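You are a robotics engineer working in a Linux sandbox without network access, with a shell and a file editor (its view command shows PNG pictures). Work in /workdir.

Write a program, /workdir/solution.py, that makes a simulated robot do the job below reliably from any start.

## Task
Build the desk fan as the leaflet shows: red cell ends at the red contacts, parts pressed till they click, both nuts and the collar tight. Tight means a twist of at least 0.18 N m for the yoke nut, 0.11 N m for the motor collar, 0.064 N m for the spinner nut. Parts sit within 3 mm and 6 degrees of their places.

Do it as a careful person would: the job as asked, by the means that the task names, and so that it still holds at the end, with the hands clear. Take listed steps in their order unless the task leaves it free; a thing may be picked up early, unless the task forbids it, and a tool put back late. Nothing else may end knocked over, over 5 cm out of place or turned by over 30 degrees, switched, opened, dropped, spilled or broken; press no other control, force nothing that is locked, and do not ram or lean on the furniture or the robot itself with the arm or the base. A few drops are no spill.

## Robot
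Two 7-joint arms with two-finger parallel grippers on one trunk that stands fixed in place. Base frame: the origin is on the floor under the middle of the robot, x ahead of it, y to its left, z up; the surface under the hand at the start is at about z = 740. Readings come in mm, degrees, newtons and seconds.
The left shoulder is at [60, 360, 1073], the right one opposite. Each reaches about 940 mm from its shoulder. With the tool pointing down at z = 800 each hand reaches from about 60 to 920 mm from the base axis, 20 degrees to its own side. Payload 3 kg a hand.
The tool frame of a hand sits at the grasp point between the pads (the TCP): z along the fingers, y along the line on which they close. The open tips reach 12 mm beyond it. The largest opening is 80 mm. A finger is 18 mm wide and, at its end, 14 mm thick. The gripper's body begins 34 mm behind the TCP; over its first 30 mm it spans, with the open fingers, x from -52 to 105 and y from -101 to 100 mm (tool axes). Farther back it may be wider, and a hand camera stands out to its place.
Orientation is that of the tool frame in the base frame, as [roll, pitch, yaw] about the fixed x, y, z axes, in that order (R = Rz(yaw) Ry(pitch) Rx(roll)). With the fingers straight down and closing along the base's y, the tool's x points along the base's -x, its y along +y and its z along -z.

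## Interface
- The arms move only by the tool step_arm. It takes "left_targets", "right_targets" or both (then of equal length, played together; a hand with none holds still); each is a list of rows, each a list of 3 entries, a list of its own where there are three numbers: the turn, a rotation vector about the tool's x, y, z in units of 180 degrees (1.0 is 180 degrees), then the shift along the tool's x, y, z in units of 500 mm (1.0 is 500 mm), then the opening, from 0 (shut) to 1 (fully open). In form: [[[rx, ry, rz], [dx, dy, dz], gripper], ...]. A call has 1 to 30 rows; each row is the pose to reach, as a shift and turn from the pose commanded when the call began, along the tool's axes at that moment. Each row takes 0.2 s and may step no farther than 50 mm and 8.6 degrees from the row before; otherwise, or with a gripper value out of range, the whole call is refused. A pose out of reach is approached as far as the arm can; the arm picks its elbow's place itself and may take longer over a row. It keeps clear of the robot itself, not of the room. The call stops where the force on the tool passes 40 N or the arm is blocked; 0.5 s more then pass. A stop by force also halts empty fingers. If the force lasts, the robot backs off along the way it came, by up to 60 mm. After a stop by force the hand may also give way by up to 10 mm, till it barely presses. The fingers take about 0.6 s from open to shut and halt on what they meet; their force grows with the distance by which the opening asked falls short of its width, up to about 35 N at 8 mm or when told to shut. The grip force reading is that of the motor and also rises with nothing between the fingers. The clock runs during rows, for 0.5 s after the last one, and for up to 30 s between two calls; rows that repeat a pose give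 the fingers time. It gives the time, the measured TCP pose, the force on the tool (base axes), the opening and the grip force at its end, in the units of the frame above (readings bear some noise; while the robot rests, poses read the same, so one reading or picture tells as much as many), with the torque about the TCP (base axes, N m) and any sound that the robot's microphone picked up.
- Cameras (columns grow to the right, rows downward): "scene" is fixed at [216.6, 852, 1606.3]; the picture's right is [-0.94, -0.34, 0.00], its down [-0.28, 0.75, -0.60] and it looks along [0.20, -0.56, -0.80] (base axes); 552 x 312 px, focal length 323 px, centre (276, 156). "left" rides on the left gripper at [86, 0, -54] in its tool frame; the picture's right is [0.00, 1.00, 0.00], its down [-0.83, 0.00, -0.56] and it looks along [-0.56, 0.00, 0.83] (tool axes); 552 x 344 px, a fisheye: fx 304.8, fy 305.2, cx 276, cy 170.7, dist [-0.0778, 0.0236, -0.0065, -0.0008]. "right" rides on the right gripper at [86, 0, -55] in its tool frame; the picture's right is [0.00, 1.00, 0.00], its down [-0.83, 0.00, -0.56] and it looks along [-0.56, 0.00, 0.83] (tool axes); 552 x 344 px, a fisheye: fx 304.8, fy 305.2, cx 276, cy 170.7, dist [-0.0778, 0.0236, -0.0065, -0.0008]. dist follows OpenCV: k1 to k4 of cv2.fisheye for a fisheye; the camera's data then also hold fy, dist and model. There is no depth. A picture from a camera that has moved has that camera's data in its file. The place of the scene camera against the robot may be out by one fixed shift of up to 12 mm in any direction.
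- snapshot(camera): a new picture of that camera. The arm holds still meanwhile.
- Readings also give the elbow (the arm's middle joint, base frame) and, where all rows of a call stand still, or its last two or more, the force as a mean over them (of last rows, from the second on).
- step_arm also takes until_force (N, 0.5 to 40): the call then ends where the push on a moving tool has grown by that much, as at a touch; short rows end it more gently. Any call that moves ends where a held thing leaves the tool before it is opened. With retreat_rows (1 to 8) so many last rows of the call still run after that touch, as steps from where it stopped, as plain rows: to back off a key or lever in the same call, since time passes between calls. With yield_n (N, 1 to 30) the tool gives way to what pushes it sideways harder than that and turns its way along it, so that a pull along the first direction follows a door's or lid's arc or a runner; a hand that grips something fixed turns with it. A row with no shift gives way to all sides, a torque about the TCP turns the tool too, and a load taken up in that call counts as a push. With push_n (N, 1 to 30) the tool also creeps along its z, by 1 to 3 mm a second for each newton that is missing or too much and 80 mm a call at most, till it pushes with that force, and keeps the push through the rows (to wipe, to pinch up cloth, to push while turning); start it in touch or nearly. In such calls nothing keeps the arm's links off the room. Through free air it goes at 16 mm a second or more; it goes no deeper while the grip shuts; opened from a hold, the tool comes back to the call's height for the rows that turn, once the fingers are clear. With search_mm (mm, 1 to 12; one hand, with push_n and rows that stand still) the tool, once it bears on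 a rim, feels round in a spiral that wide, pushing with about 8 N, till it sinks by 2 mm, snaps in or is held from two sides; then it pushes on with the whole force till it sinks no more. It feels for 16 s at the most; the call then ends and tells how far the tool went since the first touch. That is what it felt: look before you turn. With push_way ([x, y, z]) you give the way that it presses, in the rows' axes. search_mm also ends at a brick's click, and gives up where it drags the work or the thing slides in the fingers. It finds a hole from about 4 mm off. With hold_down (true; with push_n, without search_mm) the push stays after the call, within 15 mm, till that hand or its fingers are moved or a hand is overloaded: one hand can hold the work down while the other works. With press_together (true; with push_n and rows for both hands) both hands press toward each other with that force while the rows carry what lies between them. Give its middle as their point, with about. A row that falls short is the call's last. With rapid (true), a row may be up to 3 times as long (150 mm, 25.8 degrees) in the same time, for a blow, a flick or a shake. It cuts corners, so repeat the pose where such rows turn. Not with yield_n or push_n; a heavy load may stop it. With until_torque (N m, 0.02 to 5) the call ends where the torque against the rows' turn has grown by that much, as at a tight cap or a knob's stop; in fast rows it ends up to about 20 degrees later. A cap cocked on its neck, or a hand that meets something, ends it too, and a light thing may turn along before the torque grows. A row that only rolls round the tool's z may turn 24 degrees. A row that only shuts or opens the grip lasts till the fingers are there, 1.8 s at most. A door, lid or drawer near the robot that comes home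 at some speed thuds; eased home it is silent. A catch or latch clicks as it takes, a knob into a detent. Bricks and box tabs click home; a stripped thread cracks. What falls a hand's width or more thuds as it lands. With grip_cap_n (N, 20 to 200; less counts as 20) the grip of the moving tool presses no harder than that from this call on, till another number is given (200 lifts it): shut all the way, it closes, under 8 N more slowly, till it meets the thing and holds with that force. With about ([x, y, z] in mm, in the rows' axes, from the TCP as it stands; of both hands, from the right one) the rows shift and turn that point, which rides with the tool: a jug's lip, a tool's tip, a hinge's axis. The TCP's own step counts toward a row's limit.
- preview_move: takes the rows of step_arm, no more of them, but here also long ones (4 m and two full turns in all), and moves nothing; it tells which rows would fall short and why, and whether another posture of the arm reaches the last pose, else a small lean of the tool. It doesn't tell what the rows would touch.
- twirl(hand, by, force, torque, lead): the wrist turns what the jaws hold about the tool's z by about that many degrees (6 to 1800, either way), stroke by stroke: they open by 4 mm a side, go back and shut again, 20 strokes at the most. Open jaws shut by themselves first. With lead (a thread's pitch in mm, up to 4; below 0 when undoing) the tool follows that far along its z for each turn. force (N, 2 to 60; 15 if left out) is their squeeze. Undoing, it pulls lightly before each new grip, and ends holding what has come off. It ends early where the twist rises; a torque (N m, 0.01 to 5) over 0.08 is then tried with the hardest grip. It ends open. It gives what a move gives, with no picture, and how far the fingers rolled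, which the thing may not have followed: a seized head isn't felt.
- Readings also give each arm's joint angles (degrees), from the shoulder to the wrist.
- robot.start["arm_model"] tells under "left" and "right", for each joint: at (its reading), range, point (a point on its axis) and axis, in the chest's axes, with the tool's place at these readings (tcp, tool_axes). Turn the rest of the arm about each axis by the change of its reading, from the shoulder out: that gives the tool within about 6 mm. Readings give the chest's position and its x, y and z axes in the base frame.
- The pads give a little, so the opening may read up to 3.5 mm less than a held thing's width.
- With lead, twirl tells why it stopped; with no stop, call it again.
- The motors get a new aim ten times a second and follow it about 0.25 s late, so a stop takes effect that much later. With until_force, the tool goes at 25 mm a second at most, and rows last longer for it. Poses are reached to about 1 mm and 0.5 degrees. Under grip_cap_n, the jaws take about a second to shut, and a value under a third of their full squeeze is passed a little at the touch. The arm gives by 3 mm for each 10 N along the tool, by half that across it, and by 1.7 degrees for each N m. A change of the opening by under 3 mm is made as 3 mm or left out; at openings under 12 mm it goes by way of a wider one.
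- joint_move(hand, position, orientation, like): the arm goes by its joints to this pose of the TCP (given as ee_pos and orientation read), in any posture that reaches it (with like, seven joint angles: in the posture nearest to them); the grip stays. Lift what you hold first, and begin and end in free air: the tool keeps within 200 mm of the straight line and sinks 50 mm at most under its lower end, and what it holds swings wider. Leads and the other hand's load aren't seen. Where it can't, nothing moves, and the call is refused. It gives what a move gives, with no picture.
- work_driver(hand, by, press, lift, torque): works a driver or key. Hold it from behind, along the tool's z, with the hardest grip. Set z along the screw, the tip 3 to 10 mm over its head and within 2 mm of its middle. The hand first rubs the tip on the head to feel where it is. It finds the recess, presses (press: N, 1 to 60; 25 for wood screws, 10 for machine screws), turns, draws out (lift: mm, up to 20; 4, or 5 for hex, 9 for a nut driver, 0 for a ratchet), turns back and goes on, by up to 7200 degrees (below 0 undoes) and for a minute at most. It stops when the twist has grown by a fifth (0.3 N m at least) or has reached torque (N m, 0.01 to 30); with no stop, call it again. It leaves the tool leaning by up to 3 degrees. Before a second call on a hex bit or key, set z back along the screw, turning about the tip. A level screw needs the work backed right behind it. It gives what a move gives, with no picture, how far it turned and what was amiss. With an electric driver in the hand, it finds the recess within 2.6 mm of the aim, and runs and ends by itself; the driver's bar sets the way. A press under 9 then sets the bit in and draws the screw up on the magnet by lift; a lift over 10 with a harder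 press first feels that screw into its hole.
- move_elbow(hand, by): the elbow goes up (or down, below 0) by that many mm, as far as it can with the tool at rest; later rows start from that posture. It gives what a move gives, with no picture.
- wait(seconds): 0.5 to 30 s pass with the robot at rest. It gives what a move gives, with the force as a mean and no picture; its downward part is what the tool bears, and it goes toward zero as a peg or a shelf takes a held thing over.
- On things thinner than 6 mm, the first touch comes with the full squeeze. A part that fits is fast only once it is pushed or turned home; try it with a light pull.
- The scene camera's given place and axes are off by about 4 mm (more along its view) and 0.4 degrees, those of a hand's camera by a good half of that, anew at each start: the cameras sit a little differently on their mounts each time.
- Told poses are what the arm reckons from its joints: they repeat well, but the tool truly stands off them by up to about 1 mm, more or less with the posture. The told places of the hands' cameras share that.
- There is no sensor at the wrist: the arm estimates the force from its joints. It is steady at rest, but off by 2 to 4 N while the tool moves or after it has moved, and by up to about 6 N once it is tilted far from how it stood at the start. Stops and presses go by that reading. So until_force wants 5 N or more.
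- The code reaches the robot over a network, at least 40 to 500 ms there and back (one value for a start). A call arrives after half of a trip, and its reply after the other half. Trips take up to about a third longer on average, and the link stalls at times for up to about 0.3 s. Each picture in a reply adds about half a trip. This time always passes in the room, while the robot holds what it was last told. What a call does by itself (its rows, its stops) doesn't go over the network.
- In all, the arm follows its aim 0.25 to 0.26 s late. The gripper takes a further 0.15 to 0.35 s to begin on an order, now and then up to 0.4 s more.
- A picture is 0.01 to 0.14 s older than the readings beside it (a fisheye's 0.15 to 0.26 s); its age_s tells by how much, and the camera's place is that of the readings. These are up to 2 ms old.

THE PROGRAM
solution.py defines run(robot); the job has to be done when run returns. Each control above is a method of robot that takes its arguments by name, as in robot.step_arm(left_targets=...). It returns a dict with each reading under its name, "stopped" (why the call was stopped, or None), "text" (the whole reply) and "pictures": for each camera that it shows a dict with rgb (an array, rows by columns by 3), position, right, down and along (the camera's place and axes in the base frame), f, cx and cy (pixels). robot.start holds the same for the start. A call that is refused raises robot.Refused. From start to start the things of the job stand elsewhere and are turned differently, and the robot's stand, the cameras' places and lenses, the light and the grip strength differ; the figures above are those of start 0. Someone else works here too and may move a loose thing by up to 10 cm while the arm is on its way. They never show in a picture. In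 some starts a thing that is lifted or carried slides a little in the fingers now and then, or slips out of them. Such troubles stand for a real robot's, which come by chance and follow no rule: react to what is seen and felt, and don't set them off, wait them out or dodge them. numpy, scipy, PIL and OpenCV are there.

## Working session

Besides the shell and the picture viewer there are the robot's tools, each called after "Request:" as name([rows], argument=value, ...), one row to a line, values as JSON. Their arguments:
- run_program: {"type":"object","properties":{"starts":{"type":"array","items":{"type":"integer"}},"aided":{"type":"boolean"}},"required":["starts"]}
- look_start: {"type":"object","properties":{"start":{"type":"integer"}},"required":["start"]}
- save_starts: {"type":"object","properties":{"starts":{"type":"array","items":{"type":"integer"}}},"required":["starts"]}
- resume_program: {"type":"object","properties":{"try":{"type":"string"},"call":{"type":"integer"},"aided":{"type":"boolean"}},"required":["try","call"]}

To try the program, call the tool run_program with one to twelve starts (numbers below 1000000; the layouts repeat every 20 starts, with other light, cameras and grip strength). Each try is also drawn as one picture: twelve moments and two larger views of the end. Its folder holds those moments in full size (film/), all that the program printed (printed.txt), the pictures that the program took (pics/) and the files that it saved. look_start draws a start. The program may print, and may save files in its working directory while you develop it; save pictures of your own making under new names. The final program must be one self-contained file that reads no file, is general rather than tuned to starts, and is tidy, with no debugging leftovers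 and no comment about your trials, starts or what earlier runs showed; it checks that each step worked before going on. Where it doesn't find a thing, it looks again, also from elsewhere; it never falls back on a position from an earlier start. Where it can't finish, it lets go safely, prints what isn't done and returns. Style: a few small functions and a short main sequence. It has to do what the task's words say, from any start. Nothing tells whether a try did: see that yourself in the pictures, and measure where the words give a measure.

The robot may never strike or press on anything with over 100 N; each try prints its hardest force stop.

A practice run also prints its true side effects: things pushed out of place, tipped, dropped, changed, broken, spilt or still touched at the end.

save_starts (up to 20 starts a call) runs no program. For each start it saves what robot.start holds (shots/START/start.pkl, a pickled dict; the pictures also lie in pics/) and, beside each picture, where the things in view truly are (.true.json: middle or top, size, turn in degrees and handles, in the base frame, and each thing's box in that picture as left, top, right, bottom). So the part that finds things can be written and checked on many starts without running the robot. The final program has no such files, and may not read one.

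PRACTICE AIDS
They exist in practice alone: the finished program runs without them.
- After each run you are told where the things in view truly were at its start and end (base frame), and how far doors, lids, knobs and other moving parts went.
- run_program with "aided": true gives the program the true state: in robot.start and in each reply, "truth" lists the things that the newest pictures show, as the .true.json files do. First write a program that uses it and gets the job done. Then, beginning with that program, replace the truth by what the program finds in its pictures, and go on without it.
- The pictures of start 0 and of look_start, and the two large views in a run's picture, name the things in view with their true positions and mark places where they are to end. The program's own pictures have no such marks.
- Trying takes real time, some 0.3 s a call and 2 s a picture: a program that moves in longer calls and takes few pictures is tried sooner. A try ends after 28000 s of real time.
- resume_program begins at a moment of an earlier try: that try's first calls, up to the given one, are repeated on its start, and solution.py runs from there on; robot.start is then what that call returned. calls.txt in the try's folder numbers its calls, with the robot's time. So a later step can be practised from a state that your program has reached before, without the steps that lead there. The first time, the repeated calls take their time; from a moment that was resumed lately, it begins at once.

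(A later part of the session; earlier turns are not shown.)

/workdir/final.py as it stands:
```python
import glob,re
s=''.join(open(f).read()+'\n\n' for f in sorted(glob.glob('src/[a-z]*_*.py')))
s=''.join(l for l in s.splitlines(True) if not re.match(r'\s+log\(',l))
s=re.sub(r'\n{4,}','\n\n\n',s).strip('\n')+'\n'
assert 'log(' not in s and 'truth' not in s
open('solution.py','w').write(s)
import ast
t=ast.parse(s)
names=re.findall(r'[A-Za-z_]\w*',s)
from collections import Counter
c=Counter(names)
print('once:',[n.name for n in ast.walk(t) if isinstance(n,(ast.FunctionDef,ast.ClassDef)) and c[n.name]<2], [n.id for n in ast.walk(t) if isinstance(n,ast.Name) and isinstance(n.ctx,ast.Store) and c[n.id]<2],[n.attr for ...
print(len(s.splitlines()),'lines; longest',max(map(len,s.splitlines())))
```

```bash
cd /workdir && cat a.txt b.txt | cut -c1-220; ps aux | grep python | head
```

```text
043_start108 0 3 35s [] [800. 140.]
043_start108 1 665 71s [] [800. 144.]
043_start109 0 3 38s [] [718. 190.]
043_start109 1 53 35s [] [716. 192.]
043_start110 0 3 39s ['cap L'] [642. 214.]
043_start110 1 53 38s ['cap L'] [642. 212.]
043_start111 0 3 33s ['cap L'] [656.  30.]
043_start111 1 51 35s [] [656.  30.]
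043_start112 0 3 34s [] [692. 286.]
043_start112 1 104 38s [] [694. 284.]
043_start113 0 3 33s [] [758. 204.]
043_start113 1 53 36s [] [756. 202.]
043_start114 0 3 34s [] [786. 170.]
043_start114 1 53 43s [] [786. 178.]
043_start115 0 3 37s [] [602. 192.]
043_start115 1 53 50s [] [604. 194.]
043_start108 boa49 boa58 wei75 but58 kno78 yok62 cap64 cap52 cap62 cap61 mot55 mot56 col70 col75 spi72 bad79
043_start109 boa53 boa65 wei63 but67 kno77 yok66 cap50 cap67 cap53 cap64 cap43 mot44 mot62 col69 spi68
043_start110 boa56 boa65 wei65 but66 but69 kno81 yok65 cap63 cap56 cap66 cap55 cap49 mot44 mot62 col68 spi53
043_start111 boa62 boa61 boa69 wei77 but61 kno71 yok70 cap69 cap59 cap56 cap56 cap57 mot51 mot54 mot69 col67 spi60
043_start112 boa57 boa64 wei72 but65 but61 kno68 yok68 cap52 cap49 cap48 cap51 mot42 mot44 mot60 mot42[1341 e2.2 a0] mot62 col62 spi68
043_start113 boa63 boa66 wei70 but64 kno75 yok67 cap64 cap61 cap76 cap57 mot53 mot68 col75 spi58
043_start114 boa53[80 e2.3 a0] boa55 wei62 but26 but73 kno62 yok67 cap54 cap51 cap63 cap50 mot46 mot67 col77 spi65
043_start115 boa67 boa65 wei77 wei62 but69 kno74 yok68 cap60 cap65 cap59 cap58 cap51 cap59 cap56 mot53 mot68 col69
7 r610 t1751 sw8 cpu57 board:l-30/47>l0 yoke nut:l0>w26(15s) cap:r-30/48>l0 cap:r-30/48>l0 motor:r-30/48>l0 collar:l-15>l0>w70(11s) spinner nut:l0>w70(9s)
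agent    16262  0.0  0.0   4320  2644 ?        S    17:17   0:00 grep python
```

```bash
cd /workdir && python3 final.py && python3 -m py_compile solution.py && cp solution.py old/final_run47.py && rm -rf old/src_run47 && cp -r src old/src_run47
```

```text
Traceback (most recent call last):
  File "/workdir/final.py", line 5, in <module>
    assert 'log(' not in s and 'truth' not in s
           ^^^^^^^^^^^^^^^^^^^^^^^^^^^^^^^^^^^^
AssertionError
```

Request:
run_program(starts=[126,127,128,129,130,131,132,133,134,135])

```text
start 126: the program ran to its end; ended at 2299 s after 939 calls; force stops 0; side effects: none; picture: runs/047_start126/film.png
truly, at the start (base frame, mm): desk fan foot middle [507.0, 186.0, 769.0], turned 4.0 degrees; steel weight middle [534.0, 633.0, 750.0], turned 33.0 degrees; teal yoke middle [318.0, 576.0, 789.0], turned 136.0 degrees; teal rotor middle [351.0, -26.0, 752.0], turned -86.0 degrees; green cell middle [340.0, 213.0, 754.0], turned -51.0 degrees; green cell middle [367.0, 178.0, 754.0], turned -51.0 degrees; foot cover middle [293.0, 345.0, 755.0], turned -86.0 degrees; teal button middle [321.0, 123.0, 745.0], turned -60.0 degrees; speed knob middle [244.0, 171.0, 746.0], turned 63.0 degrees; yoke nut middle [335.0, -178.0, 749.0], turned -169.0 degrees; fan drum middle [506.0, 375.0, 774.0], turned 16.0 degrees; pivot cap middle [578.0, 6.0, 747.0], turned -148.0 degrees; pivot cap middle [443.0, -334.0, 747.0], turned 85.0 degrees; fan motor middle [500.0, -74.0, 756.0], turned -175.0 degrees; motor collar middle [488.0, -225.0, 750.0], turned 63.0 degrees; spinner nut middle [249.0, -7.0, 746.0], turned 55.0 degrees
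truly, at the end (base frame, mm): desk fan foot middle [507.0, 186.0, 769.0], turned 4.0 degrees; steel weight middle [507.0, 10.0, 750.0], turned -2.0 degrees; teal yoke middle [318.0, 576.0, 789.0], turned 136.0 degrees; teal rotor middle [351.0, -26.0, 752.0], turned -86.0 degrees; green cell middle [339.0, 214.0, 754.0], turned -52.0 degrees; green cell middle [368.0, 177.0, 754.0], turned -52.0 degrees; control board middle [497.0, 181.0, 752.0], turned 150.0 degrees; foot cover middle [293.0, 345.0, 755.0], turned -86.0 degrees; speed knob middle [397.0, -60.0, 746.0], turned 53.0 degrees; yoke nut middle [335.0, -178.0, 749.0], turned -169.0 degrees; fan drum middle [506.0, 375.0, 774.0], turned 16.0 degrees; pivot cap middle [578.0, 6.0, 747.0], turned -148.0 degrees; pivot cap middle [443.0, -334.0, 747.0], turned 85.0 degrees; fan motor middle [500.0, -74.0, 756.0], turned -175.0 degrees; spinner nut middle [443.0, -152.0, 746.0], turned 59.0 degrees; fan guard middle [613.0, -212.0, 752.0], turned -91.0 degrees
Setback: dropped on purpose
ok board tray 1
Setback: dropped on purpose
Setback: the weight is not where it should be
ok weight tray 2
Setback: the fingers missed the knob
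Setback: dropped on purpose
ok knob rotor 2
Setback: dropped on purpose
Setback: the collar is not where it should be
Setback: the fingers missed the collar
Setback: the fingers missed the collar
Setback: the fingers missed the collar
Setback: the fingers missed the collar
Setback: the fingers missed the collar
FAILED collar rotor
Setback: dropped on purpose
ok spinner nut guard 1
Setback: dropped on purpose
Setback: the fingers missed the board
Setback: the fingers missed the board
Setback: the fingers missed the board
Setback: the fingers met something on their way to the board
Setback: the fingers missed the board
Setback: the fingers missed the board
FAILED board foot

start 127: the program ran to its end; ended at 2027 s after 895 calls; force stops 0; side effects: none; picture: runs/047_start127/film.png
truly, at the start (base frame, mm): desk fan foot middle [623.0, 126.0, 769.0], turned -176.0 degrees; steel weight middle [495.0, 572.0, 750.0], turned -138.0 degrees; teal yoke middle [643.0, 564.0, 789.0], turned 14.0 degrees; teal rotor middle [467.0, -74.0, 752.0], turned 6.0 degrees; green cell middle [413.0, 225.0, 754.0], turned -93.0 degrees; green cell middle [411.0, 181.0, 754.0], turned -93.0 degrees; control board middle [458.0, 105.0, 746.0], turned 176.0 degrees; foot cover middle [445.0, 373.0, 755.0], turned -86.0 degrees; teal button middle [469.0, 144.0, 745.0], turned -39.0 degrees; speed knob middle [394.0, 83.0, 746.0], turned -66.0 degrees; yoke nut middle [579.0, -199.0, 749.0], turned 55.0 degrees; fan drum middle [638.0, 348.0, 774.0], turned -97.0 degrees; pivot cap middle [758.0, -190.0, 747.0], turned -72.0 degrees; pivot cap middle [757.0, -293.0, 747.0], turned -178.0 degrees; fan motor middle [661.0, -201.0, 756.0], turned -70.0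 degrees; motor collar middle [535.0, -320.0, 750.0], turned -140.0 degrees
truly, at the end (base frame, mm): desk fan foot middle [623.0, 127.0, 769.0], turned -176.0 degrees; steel weight middle [495.0, 572.0, 750.0], turned -138.0 degrees; teal yoke middle [643.0, 564.0, 789.0], turned 14.0 degrees; teal rotor middle [466.0, -77.0, 752.0], turned 5.0 degrees; green cell middle [602.0, 115.0, 755.0], turned 40.0 degrees; green cell middle [514.0, 230.0, 749.0], turned -92.0 degrees; control board middle [603.0, -80.0, 762.0], turned 172.0 degrees; foot cover middle [445.0, 373.0, 755.0], turned -86.0 degrees; teal button middle [469.0, 144.0, 745.0], turned -39.0 degrees; speed knob middle [394.0, 83.0, 746.0], turned -66.0 degrees; yoke nut middle [510.0, 684.0, 749.0], turned -7.0 degrees; fan drum middle [638.0, 348.0, 774.0], turned -97.0 degrees; pivot cap middle [762.0, -189.0, 747.0], turned -72.0 degrees; pivot cap middle [757.0, -292.0, 747.0], turned -178.0 degrees; fan motor middle [423.0, -21.0, 772.0], turned 115.0 degrees; motor collar middle [535.0, -320.0, 750.0], turned -140.0 degrees
Setback: dropped on purpose
Setback: the board is not where it should be
Setback: the board is not where it should be
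solution.py:958: RuntimeWarning: Mean of empty slice.
  piece = any(rival > 0.8 * score and whole.sum() > 1.8 * area.sum() and whole[area].mean() > 0.2 for rival, _, _, whole in seen)
  ret = ret.dtype.type(ret / rcount)
Setback: the board is not where it should be
Setback: the board is not where it should be
Setback: the board is not where it should be
Setback: the board is not where it should be
FAILED board guard
Setback: dropped on purpose
ok cell cover 1
Setback: dropped on purpose
ok yoke nut cover 1
Setback: a pose is out of reach
Setback: a pose is out of reach
Setback: a pose is out of reach
Setback: a pose is out of reach
Setback: a pose is out of reach
Setback: a pose is out of reach
Setback: a pose is out of reach
FAILED cap cover
Setback: dropped on purpose
ok motor rotor 1
Setback: dropped on purpose
ok cell foot 1

start 128: the program ran to its end; ended at 1752 s after 652 calls; force stops 0; side effects: none; picture: runs/047_start128/film.png
truly, at the start (base frame, mm): desk fan foot middle [661.0, 114.0, 769.0], turned -64.0 degrees; steel weight middle [483.0, 550.0, 750.0], turned -30.0 degrees; teal yoke middle [759.0, 567.0, 789.0], turned -46.0 degrees; teal rotor middle [443.0, -56.0, 752.0], turned -100.0 degrees; green cell middle [481.0, 211.0, 754.0], turned -97.0 degrees; green cell middle [475.0, 168.0, 754.0], turned -97.0 degrees; control board middle [395.0, 63.0, 746.0], turned -45.0 degrees; foot cover middle [469.0, 362.0, 755.0], turned -93.0 degrees; teal button middle [548.0, -101.0, 745.0], turned 72.0 degrees; speed knob middle [541.0, 75.0, 746.0], turned 108.0 degrees; yoke nut middle [555.0, -203.0, 749.0], turned -177.0 degrees; fan drum middle [668.0, 362.0, 774.0], turned -88.0 degrees; pivot cap middle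 [630.0, -312.0, 747.0], turned 84.0 degrees; pivot cap middle [504.0, -297.0, 747.0], turned 103.0 degrees; fan motor middle [831.0, -173.0, 756.0], turned -125.0 degrees; motor collar middle [666.0, -240.0, 750.0], turned 98.0 degrees
truly, at the end (base frame, mm): desk fan foot middle [661.0, 115.0, 769.0], turned -64.0 degrees; teal yoke middle [759.0, 567.0, 789.0], turned -46.0 degrees; teal rotor middle [443.0, -55.0, 752.0], turned -100.0 degrees; green cell middle [481.0, 211.0, 754.0], turned -97.0 degrees; green cell middle [643.0, 83.0, 765.0], turned -94.0 degrees; control board middle [524.0, 2.0, 759.0], turned -92.0 degrees; foot cover middle [469.0, 362.0, 755.0], turned -93.0 degrees; speed knob middle [542.0, 73.0, 746.0], turned 108.0 degrees; yoke nut middle [530.0, 355.0, 767.0], turned -177.0 degrees; fan drum middle [668.0, 362.0, 774.0], turned -88.0 degrees; pivot cap middle [630.0, -312.0, 747.0], turned 85.0 degrees; pivot cap middle [485.0, 401.0, 765.0], turned 80.0 degrees; fan motor middle [406.0, 3.0, 756.0], turned 135.0 degrees; motor collar middle [666.0, -240.0, 750.0], turned 98.0 degrees; spinner nut middle [437.0, -187.0, 746.0], turned -82.0 degrees; fan guard middle [561.0, 23.0, 755.0], turned -87.0 degrees
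Setback: dropped on purpose
Setback: the board is not where it should be
ok board guard 2
Setback: dropped on purpose
ok cell cover 1
Setback: dropped on purpose
ok yoke nut cover 1
Setback: a pose is out of reach
Setback: a pose is out of reach
Setback: a pose is out of reach
Setback: a pose is out of reach
Setback: dropped on purpose
ok cap cover 5
Setback: dropped on purpose
ok motor rotor 1
Setback: dropped on purpose
ok cell foot 1

start 129: the program ran to its end; ended at 1778 s after 738 calls; force stops 0; side effects: none; picture: runs/047_start129/film.png
truly, at the start (base frame, mm): desk fan foot middle [517.0, 248.0, 769.0], turned 174.0 degrees; steel weight middle [354.0, 576.0, 750.0], turned -66.0 degrees; teal yoke middle [419.0, 659.0, 789.0], turned 177.0 degrees; teal rotor middle [386.0, 34.0, 752.0], turned -90.0 degrees; green cell middle [344.0, 326.0, 754.0], turned -91.0 degrees; green cell middle [343.0, 282.0, 754.0], turned -91.0 degrees; control board middle [310.0, 194.0, 746.0], turned 32.0 degrees; foot cover middle [377.0, 448.0, 755.0], turned -101.0 degrees; teal button middle [431.0, 138.0, 745.0], turned 74.0 degrees; speed knob middle [364.0, -174.0, 746.0], turned -61.0 degrees; yoke nut middle [398.0, -109.0, 749.0], turned -88.0 degrees; fan drum middle [569.0, 441.0, 774.0], turned -89.0 degrees; pivot cap middle [663.0, -26.0, 747.0], turned 158.0 degrees; pivot cap middle [379.0, 200.0, 747.0], turned 7.0 degrees; fan motor middle [549.0, -206.0, 756.0], turned 62.0 degrees; motor collar middle [597.0, -100.0, 750.0], turned -124.0 degrees
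truly, at the end (base frame, mm): desk fan foot middle [517.0, 248.0, 769.0], turned 174.0 degrees; steel weight middle [590.0, 615.0, 750.0], turned 8.0 degrees; teal yoke middle [419.0, 659.0, 789.0], turned 177.0 degrees; teal rotor middle [386.0, 34.0, 752.0], turned -89.0 degrees; green cell middle [344.0, 329.0, 754.0], turned -91.0 degrees; green cell middle [343.0, 284.0, 754.0], turned -91.0 degrees; control board middle [306.0, 315.0, 757.0], turned -28.0 degrees; foot cover middle [377.0, 448.0, 755.0], turned -101.0 degrees; teal button middle [431.0, 138.0, 745.0], turned 74.0 degrees; speed knob middle [429.0, 9.0, 749.0], turned -100.0 degrees; yoke nut middle [398.0, -109.0, 749.0], turned -88.0 degrees; fan drum middle [569.0, 441.0, 774.0], turned -89.0 degrees; pivot cap middle [663.0, -26.0, 747.0], turned 158.0 degrees; pivot cap middle [379.0, 200.0, 747.0], turned 7.0 degrees; fan motor middle [549.0, -206.0, 756.0], turned 62.0 degrees; motor collar middle [398.0, 79.0, 758.0], turned -129.0 degrees
Setback: dropped on purpose
ok board tray 1
Setback: dropped on purpose
Setback: the weight slipped out of the fingers
ok weight tray 2
Setback: dropped on purpose
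ok knob rotor 1
Setback: dropped on purpose
Setback: the collar is not where it should be
Setback: the collar is not where it should be
Setback: the collar is not where it should be
ok collar rotor 4
Setback: dropped on purpose
ok spinner nut guard 1
Setback: no move
Setback: no move
Setback: no move
Setback: no move
Setback: no move
Setback: no move
Setback: no move
FAILED board foot

start 130: the program ran to its end; ended at 2466 s after 1005 calls; force stops 0; side effects: none; picture: runs/047_start130/film.png
truly, at the start (base frame, mm): desk fan foot middle [461.0, 177.0, 769.0], turned -106.0 degrees; steel weight middle [281.0, 523.0, 750.0], turned -80.0 degrees; teal yoke middle [462.0, 635.0, 789.0], turned 158.0 degrees; teal rotor middle [288.0, -4.0, 752.0], turned 95.0 degrees; green cell middle [293.0, 268.0, 754.0], turned -87.0 degrees; green cell middle [295.0, 224.0, 754.0], turned -87.0 degrees; control board middle [301.0, 136.0, 746.0], turned -73.0 degrees; foot cover middle [297.0, 393.0, 755.0], turned -106.0 degrees; teal button middle [599.0, 275.0, 745.0], turned -53.0 degrees; speed knob middle [587.0, 182.0, 746.0], turned 61.0 degrees; yoke nut middle [307.0, -114.0, 749.0], turned -52.0 degrees; fan drum middle [517.0, 390.0, 774.0], turned 173.0 degrees; pivot cap middle [509.0, -319.0, 747.0], turned -46.0 degrees; pivot cap middle [676.0, -60.0, 747.0], turned 56.0 degrees; fan motor middle [394.0, -205.0, 756.0], turned 139.0 degrees; motor collar middle [493.0, -174.0, 750.0], turned -88.0 degrees
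truly, at the end (base frame, mm): desk fan foot middle [446.0, 162.0, 769.0], turned -107.0 degrees; steel weight middle [608.0, 518.0, 750.0], turned 43.0 degrees; teal yoke middle [462.0, 635.0, 789.0], turned 158.0 degrees; teal rotor middle [288.0, -5.0, 752.0], turned 96.0 degrees; green cell middle [293.0, 268.0, 754.0], turned -87.0 degrees; green cell middle [295.0, 224.0, 754.0], turned -87.0 degrees; control board middle [426.0, 139.0, 752.0], turned -77.0 degrees; foot cover middle [297.0, 393.0, 755.0], turned -106.0 degrees; speed knob middle [342.0, 13.0, 749.0], turned -85.0 degrees; yoke nut middle [307.0, -114.0, 749.0], turned -52.0 degrees; fan drum middle [517.0, 390.0, 774.0], turned 173.0 degrees; pivot cap middle [509.0, -319.0, 747.0], turned -46.0 degrees; pivot cap middle [676.0, -60.0, 747.0], turned 56.0 degrees; fan motor middle [394.0, -205.0, 756.0], turned 139.0 degrees; motor collar middle [395.0, -105.0, 750.0], turned -73.0 degrees; spinner nut middle [461.0, 10.0, 757.0], turned 165.0 degrees
Setback: the arm did not get there
Setback: the arm did not get there
Setback: the arm did not get there
Setback: the arm did not get there
Setback: the arm did not get there
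Setback: the arm did not get there
Setback: the arm did not get there
FAILED board tray
Setback: the weight slipped out of the fingers
Setback: dropped on purpose
ok weight tray 2
Setback: dropped on purpose
ok knob rotor 1
Setback: dropped on purpose
Setback: the collar is not where it should be
ok collar rotor 2
Setback: dropped on purpose
ok spinner nut guard 1
Setback: dropped on purpose
Setback: the board is not where it should be
Setback: the fingers missed the board
Setback: the fingers missed the board
Setback: the board is not where it should be
Setback: the board is not where it should be
Setback: the board is not where it should be
FAILED board foot

start 131: the program ran to its end; ended at 2341 s after 914 calls; force stops 0; side effects: desk board on the floor; picture: runs/047_start131/film.png
truly, at the start (base frame, mm): desk fan foot middle [416.0, 151.0, 769.0], turned -77.0 degrees; steel weight middle [529.0, 469.0, 750.0], turned 80.0 degrees; teal yoke middle [372.0, 568.0, 789.0], turned 47.0 degrees; teal rotor middle [334.0, -28.0, 752.0], turned -94.0 degrees; green cell middle [251.0, 169.0, 754.0], turned -93.0 degrees; green cell middle [249.0, 125.0, 754.0], turned -93.0 degrees; control board middle [237.0, 29.0, 746.0], turned 74.0 degrees; foot cover middle [309.0, 366.0, 755.0], turned -10.0 degrees; teal button middle [529.0, 105.0, 745.0], turned 78.0 degrees; speed knob middle [346.0, -251.0, 746.0], turned -38.0 degrees; yoke nut middle [359.0, -192.0, 749.0], turned 151.0 degrees; fan drum middle [494.0, 338.0, 774.0], turned -93.0 degrees; pivot cap middle [236.0, -53.0, 747.0], turned 43.0 degrees; pivot cap middle [500.0, -365.0, 747.0], turned 177.0 degrees; fan motor middle [261.0, -342.0, 756.0], turned -153.0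 degrees; motor collar middle [503.0, -202.0, 750.0], turned -93.0 degrees
truly, at the end (base frame, mm): desk fan foot middle [416.0, 151.0, 769.0], turned -77.0 degrees; steel weight middle [564.0, 175.0, 750.0], turned 81.0 degrees; teal yoke middle [372.0, 568.0, 789.0], turned 47.0 degrees; teal rotor middle [334.0, -28.0, 752.0], turned -94.0 degrees; green cell middle [252.0, 172.0, 754.0], turned -93.0 degrees; green cell middle [249.0, 125.0, 754.0], turned -93.0 degrees; foot cover middle [309.0, 366.0, 755.0], turned -10.0 degrees; speed knob middle [367.0, -59.0, 748.0], turned -50.0 degrees; yoke nut middle [359.0, -192.0, 749.0], turned 151.0 degrees; fan drum middle [494.0, 338.0, 774.0], turned -93.0 degrees; pivot cap middle [236.0, -53.0, 747.0], turned 43.0 degrees; pivot cap middle [500.0, -365.0, 747.0], turned 177.0 degrees; fan motor middle [261.0, -342.0, 756.0], turned -153.0 degrees; motor collar middle [345.0, 14.0, 758.0], turned -90.0 degrees; spinner nut middle [275.0, -157.0, 746.0], turned 139.0 degrees; fan guard middle [507.0, -38.0, 752.0], turned -74.0 degrees
Setback: dropped on purpose
Setback: the board is not where it should be
Setback: the board is not where it should be
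Setback: the fingers missed the board
Setback: the fingers missed the board
Setback: the board is not where it should be
ok board tray 6
Setback: dropped on purpose
solution.py:958: RuntimeWarning: Mean of empty slice.
  piece = any(rival > 0.8 * score and whole.sum() > 1.8 * area.sum() and whole[area].mean() > 0.2 for rival, _, _, whole in seen)
  ret = ret.dtype.type(ret / rcount)
ok weight tray 1
Setback: dropped on purpose
ok knob rotor 1
Setback: dropped on purpose
Setback: the collar is not where it should be
Setback: the collar is not where it should be
ok collar rotor 3
Setback: dropped on purpose
Setback: the spinner nut slipped out of the fingers
ok spinner nut guard 2
Setback: the board is not where it should be
Setback: the fingers missed the board
Setback: the board is not where it should be
Setback: the fingers missed the board
Setback: the board is not where it should be
Setback: the fingers missed the board
Setback: the fingers missed the board
FAILED board foot

start 132: the program ran to its end; ended at 2836 s after 1192 calls; force stops 0; side effects: none; picture: runs/047_start132/film.png
truly, at the start (base frame, mm): desk fan foot middle [503.0, 230.0, 769.0], turned -86.0 degrees; steel weight middle [346.0, 638.0, 750.0], turned -43.0 degrees; teal yoke middle [596.0, 677.0, 789.0], turned -94.0 degrees; teal rotor middle [369.0, 47.0, 752.0], turned -97.0 degrees; green cell middle [319.0, 323.0, 754.0], turned -103.0 degrees; green cell middle [309.0, 281.0, 754.0], turned -103.0 degrees; control board middle [349.0, -208.0, 746.0], turned -14.0 degrees; foot cover middle [367.0, 498.0, 755.0], turned -114.0 degrees; teal button middle [441.0, 347.0, 745.0], turned -170.0 degrees; speed knob middle [364.0, 196.0, 746.0], turned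 -90.0 degrees; yoke nut middle [433.0, -76.0, 749.0], turned -86.0 degrees; fan drum middle [567.0, 439.0, 774.0], turned 100.0 degrees; pivot cap middle [421.0, -133.0, 747.0], turned 64.0 degrees; pivot cap middle [640.0, -127.0, 747.0], turned -178.0 degrees; fan motor middle [713.0, -126.0, 756.0], turned -25.0 degrees; motor collar middle [543.0, -58.0, 750.0], turned -108.0 degrees
truly, at the end (base frame, mm): desk fan foot middle [503.0, 230.0, 769.0], turned -86.0 degrees; steel weight middle [489.0, 600.0, 750.0], turned -43.0 degrees; teal yoke middle [596.0, 677.0, 789.0], turned -94.0 degrees; teal rotor middle [369.0, 47.0, 752.0], turned -96.0 degrees; green cell middle [320.0, 326.0, 754.0], turned -103.0 degrees; green cell middle [309.0, 281.0, 754.0], turned -101.0 degrees; control board middle [481.0, 206.0, 755.0], turned -6.0 degrees; foot cover middle [367.0, 498.0, 755.0], turned -114.0 degrees; speed knob middle [415.0, 17.0, 749.0], turned -89.0 degrees; yoke nut middle [433.0, -76.0, 749.0], turned -86.0 degrees; fan drum middle [567.0, 439.0, 774.0], turned 100.0 degrees; pivot cap middle [421.0, -133.0, 747.0], turned 64.0 degrees; pivot cap middle [640.0, -127.0, 747.0], turned -178.0 degrees; fan motor middle [713.0, -126.0, 756.0], turned -25.0 degrees; motor collar middle [385.0, 88.0, 758.0], turned -100.0 degrees; spinner nut middle [634.0, 182.0, 746.0], turned -1.0 degrees
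Setback: the arm did not get there
Setback: the arm did not get there
Setback: the arm did not get there
Setback: the arm did not get there
Setback: the arm did not get there
Setback: the arm did not get there
Setback: the arm did not get there
FAILED board tray
Setback: dropped on purpose
Setback: the fingers missed the weight
Setback: the fingers missed the weight
Setback: the fingers met something on their way to the weight
Setback: the weight is not where it should be
ok weight tray 5
Setback: dropped on purpose
ok knob rotor 1
Setback: dropped on purpose
Setback: the collar is not where it should be
Setback: the collar is not where it should be
ok collar rotor 3
Setback: dropped on purpose
Setback: the spinner nut is not where it should be
ok spinner nut guard 2
Setback: dropped on purpose
Setback: the board is not where it should be
Setback: the board is not where it should be
Setback: the board is not where it should be
Setback: the fingers missed the board
Setback: the board is not where it should be
Setback: the board is not where it should be
FAILED board foot

start 133: the program ran to its end; ended at 1767 s after 711 calls; force stops 0; side effects: none; picture: runs/047_start133/film.png
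truly, at the start (base frame, mm): desk fan foot middle [594.0, 274.0, 769.0], turned -99.0 degrees; steel weight middle [577.0, 727.0, 750.0], turned 133.0 degrees; teal yoke middle [558.0, 639.0, 789.0], turned 9.0 degrees; teal rotor middle [428.0, 85.0, 752.0], turned -90.0 degrees; green cell middle [359.0, 294.0, 754.0], turned -95.0 degrees; green cell middle [355.0, 251.0, 754.0], turned -95.0 degrees; control board middle [335.0, 152.0, 746.0], turned -76.0 degrees; foot cover middle [390.0, 507.0, 755.0], turned -94.0 degrees; teal button middle [485.0, 244.0, 745.0], turned -95.0 degrees; speed knob middle [397.0, -95.0, 746.0], turned 14.0 degrees; yoke nut middle [478.0, -89.0, 749.0], turned -147.0 degrees; fan drum middle [590.0, 479.0, 774.0], turned -98.0 degrees; pivot cap middle [421.0, -23.0, 747.0], turned 94.0 degrees; pivot cap middle [406.0, -188.0, 747.0], turned 86.0 degrees; fan motor middle [675.0, -86.0, 756.0], turned 21.0 degrees; motor collar middle [562.0, -109.0, 750.0], turned 87.0 degrees
truly, at the end (base frame, mm): desk fan foot middle [594.0, 274.0, 769.0], turned -99.0 degrees; steel weight middle [395.0, 465.0, 768.0], turned 133.0 degrees; teal yoke middle [558.0, 639.0, 789.0], turned 9.0 degrees; teal rotor middle [427.0, 85.0, 752.0], turned -90.0 degrees; green cell middle [359.0, 294.0, 754.0], turned -95.0 degrees; green cell middle [681.0, 159.0, 749.0], turned -97.0 degrees; control board middle [430.0, 762.0, 746.0], turned -108.0 degrees; foot cover middle [387.0, 506.0, 755.0], turned -94.0 degrees; speed knob middle [514.0, 734.0, 746.0], turned 13.0 degrees; yoke nut middle [403.0, 147.0, 750.0], turned -156.0 degrees; fan drum middle [590.0, 479.0, 774.0], turned -98.0 degrees; pivot cap middle [573.0, 22.0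, 759.0], turned -134.0 degrees; pivot cap middle [406.0, -188.0, 747.0], turned 86.0 degrees; fan motor middle [517.0, 3.0, 756.0], turned 109.0 degrees; motor collar middle [562.0, -109.0, 750.0], turned 87.0 degrees; spinner nut middle [340.0, -26.0, 746.0], turned -83.0 degrees
Setback: dropped on purpose
ok board cover 1
Setback: dropped on purpose
Setback: the weight is not where it should be
Setback: there is no room to look
Setback: the fingers missed the weight
Setback: the fingers missed the weight
Setback: the fingers met something on their way to the weight
Setback: the fingers missed the weight
FAILED weight cover
Setback: dropped on purpose
ok cell guard 1
Setback: dropped on purpose
ok knob cover 1
Setback: dropped on purpose
ok yoke nut rotor 1
Setback: dropped on purpose
ok cap guard 1

start 134: the program ran to its end; ended at 2532 s after 969 calls; force stops 0; side effects: none; picture: runs/047_start134/film.png
truly, at the start (base frame, mm): desk fan foot middle [609.0, 132.0, 769.0], turned -92.0 degrees; steel weight middle [487.0, 511.0, 750.0], turned 30.0 degrees; teal yoke middle [605.0, 576.0, 789.0], turned -100.0 degrees; teal rotor middle [490.0, -52.0, 752.0], turned -89.0 degrees; green cell middle [449.0, 187.0, 754.0], turned -86.0 degrees; green cell middle [453.0, 143.0, 754.0], turned -86.0 degrees; control board middle [437.0, 60.0, 746.0], turned -50.0 degrees; foot cover middle [466.0, 377.0, 755.0], turned 167.0 degrees; teal button middle [518.0, 241.0, 745.0], turned -152.0 degrees; speed knob middle [394.0, 229.0, 746.0], turned -87.0 degrees; yoke nut middle [515.0, -199.0, 749.0], turned -92.0 degrees; fan drum middle [667.0, 335.0, 774.0], turned -3.0 degrees; pivot cap middle [707.0, -276.0, 747.0], turned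 178.0 degrees; pivot cap middle [772.0, -222.0, 747.0], turned -136.0 degrees; fan motor middle [448.0, -208.0, 756.0], turned -72.0 degrees; motor collar middle [597.0, -204.0, 750.0], turned -93.0 degrees
truly, at the end (base frame, mm): desk fan foot middle [693.0, 94.0, 769.0], turned -96.0 degrees; teal yoke middle [605.0, 576.0, 789.0], turned -100.0 degrees; teal rotor middle [491.0, -56.0, 752.0], turned -88.0 degrees; green cell middle [562.0, 157.0, 749.0], turned -85.0 degrees; green cell middle [685.0, 67.0, 778.0], turned -120.0 degrees; control board middle [627.0, -99.0, 756.0], turned -43.0 degrees; foot cover middle [465.0, 377.0, 755.0], turned 167.0 degrees; teal button middle [518.0, 241.0, 745.0], turned -152.0 degrees; speed knob middle [394.0, 229.0, 746.0], turned -87.0 degrees; yoke nut middle [514.0, 661.0, 749.0], turned -62.0 degrees; fan drum middle [667.0, 335.0, 774.0], turned -3.0 degrees; pivot cap middle [707.0, -278.0, 747.0], turned 178.0 degrees; pivot cap middle [771.0, -222.0, 747.0], turned -135.0 degrees; fan motor middle [471.0, -22.0, 762.0], turned 22.0 degrees; motor collar middle [597.0, -204.0, 750.0], turned -93.0 degrees; spinner nut middle [397.0, -277.0, 746.0], turned -127.0 degrees
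Setback: the foot is not where it should be
Setback: dropped on purpose
Setback: the board is not where it should be
Setback: the board is not where it should be
Setback: the board is not where it should be
Setback: the board is not where it should be
Setback: the board is not where it should be
Setback: the board is not where it should be
FAILED board guard
Setback: dropped on purpose
ok cell cover 1
Setback: dropped on purpose
ok yoke nut cover 1
Setback: a pose is out of reach
Setback: a pose is out of reach
Setback: a pose is out of reach
Setback: a pose is out of reach
Setback: a pose is out of reach
Setback: a pose is out of reach
Setback: a pose is out of reach
FAILED cap cover
Setback: dropped on purpose
ok motor rotor 1
Setback: dropped on purpose
Setback: the cell is not where it should be
Setback: the cell is not where it should be
ok cell foot 3

start 135: the program ran to its end; ended at 2823 s after 1117 calls; force stops 0; side effects: none; picture: runs/047_start135/film.png
truly, at the start (base frame, mm): desk fan foot middle [458.0, 132.0, 769.0], turned 133.0 degrees; steel weight middle [279.0, 443.0, 750.0], turned -61.0 degrees; teal yoke middle [334.0, 576.0, 789.0], turned 105.0 degrees; teal rotor middle [314.0, -73.0, 752.0], turned -107.0 degrees; green cell middle [306.0, 225.0, 754.0], turned -85.0 degrees; green cell middle [309.0, 181.0, 754.0], turned -85.0 degrees; control board middle [239.0, 49.0, 746.0], turned 78.0 degrees; foot cover middle [320.0, 335.0, 755.0], turned -90.0 degrees; teal button middle [244.0, 124.0, 745.0], turned -139.0 degrees; speed knob middle [289.0, 66.0, 746.0], turned 105.0 degrees; yoke nut middle [368.0, -200.0, 749.0], turned -96.0 degrees; fan drum middle [542.0, 561.0, 774.0], turned -123.0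 degrees; pivot cap middle [719.0, -67.0, 747.0], turned 143.0 degrees; pivot cap middle [602.0, -118.0, 747.0], turned 94.0 degrees; fan motor middle [599.0, -262.0, 756.0], turned 114.0 degrees; motor collar middle [469.0, -188.0, 750.0], turned -76.0 degrees
truly, at the end (base frame, mm): desk fan foot middle [458.0, 132.0, 769.0], turned 133.0 degrees; steel weight middle [279.0, 443.0, 750.0], turned -61.0 degrees; teal yoke middle [334.0, 576.0, 789.0], turned 105.0 degrees; teal rotor middle [315.0, -73.0, 752.0], turned -106.0 degrees; green cell middle [306.0, 225.0, 754.0], turned -85.0 degrees; green cell middle [309.0, 181.0, 754.0], turned -85.0 degrees; control board middle [303.0, 181.0, 757.0], turned 74.0 degrees; foot cover middle [320.0, 335.0, 755.0], turned -90.0 degrees; speed knob middle [358.0, -113.0, 748.0], turned 109.0 degrees; yoke nut middle [368.0, -200.0, 749.0], turned -96.0 degrees; fan drum middle [542.0, 561.0, 774.0], turned -123.0 degrees; pivot cap middle [719.0, -67.0, 747.0], turned 143.0 degrees; pivot cap middle [602.0, -118.0, 747.0], turned 94.0 degrees; fan motor middle [599.0, -262.0, 756.0], turned 114.0 degrees; motor collar middle [335.0, -30.0, 758.0], turned -48.0 degrees; spinner nut middle [453.0, -26.0, 757.0], turned 175.0 degrees
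Setback: dropped on purpose
Setback: the board is not where it should be
Setback: the board is not where it should be
Setback: the board is not where it should be
Setback: there is no room to look
Setback: the fingers missed the board
Setback: there is no room to look
FAILED board tray
Setback: no move
Setback: no move
Setback: no move
Setback: no move
Setback: no move
Setback: no move
Setback: no move
FAILED weight tray
Setback: dropped on purpose
ok knob rotor 1
Setback: dropped on purpose
Setback: the collar is not where it should be
Setback: the collar is not where it should be
Setback: the collar is not where it should be
Setback: the fingers missed the collar
Setback: the collar is not where it should be
Setback: the collar is not where it should be
FAILED collar rotor
Setback: dropped on purpose
ok spinner nut guard 1
Setback: the board is not where it should be
Setback: the fingers missed the board
Setback: the fingers missed the board
Setback: the fingers missed the board
Setback: the fingers missed the board
Setback: the fingers met something on their way to the board
Setback: the fingers missed the board
FAILED board foot
```

```bash
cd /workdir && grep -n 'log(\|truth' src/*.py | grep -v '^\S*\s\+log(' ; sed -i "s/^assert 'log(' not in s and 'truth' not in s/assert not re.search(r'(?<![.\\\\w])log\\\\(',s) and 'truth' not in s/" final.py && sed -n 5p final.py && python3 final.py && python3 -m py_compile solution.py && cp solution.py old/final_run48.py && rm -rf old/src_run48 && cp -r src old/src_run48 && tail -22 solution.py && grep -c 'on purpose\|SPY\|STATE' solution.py
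```

```text
src/ea_find.py:54:            ratios = np.log(now / before)
assert not re.search(r'(?<![.\w])log\(',s) and 'truth' not in s
once: ['run'] [] []
1682 lines; longest 156
    if not bench.setbacks:
        survey(bench)
    missing = [part.name for part in bench.parts if part.pose is None]
    check(not missing or bench.setbacks > 1, f"not found: {', '.join(missing)}")


def run(robot):
    bench = Bench(robot)
    to_do = bench.parts[1:]
    try:
        insist(bench, find_all)
        insist(bench, calibrate, bench.right, bench.named("guard", "cover", "foot"))
        insist(bench, calibrate, bench.left, bench.named("foot"))
        insist(bench, find_all)
        while to_do:
            insist(bench, mount, to_do[0])
            to_do.pop(0)
    except Trouble:
        print("Not done:", ", ".join(part.name for part in to_do))
    for step in (let_go, lambda bench: bench.park(bench.left)):
        with suppress(Trouble, robot.Refused):
            step(bench)
0
```

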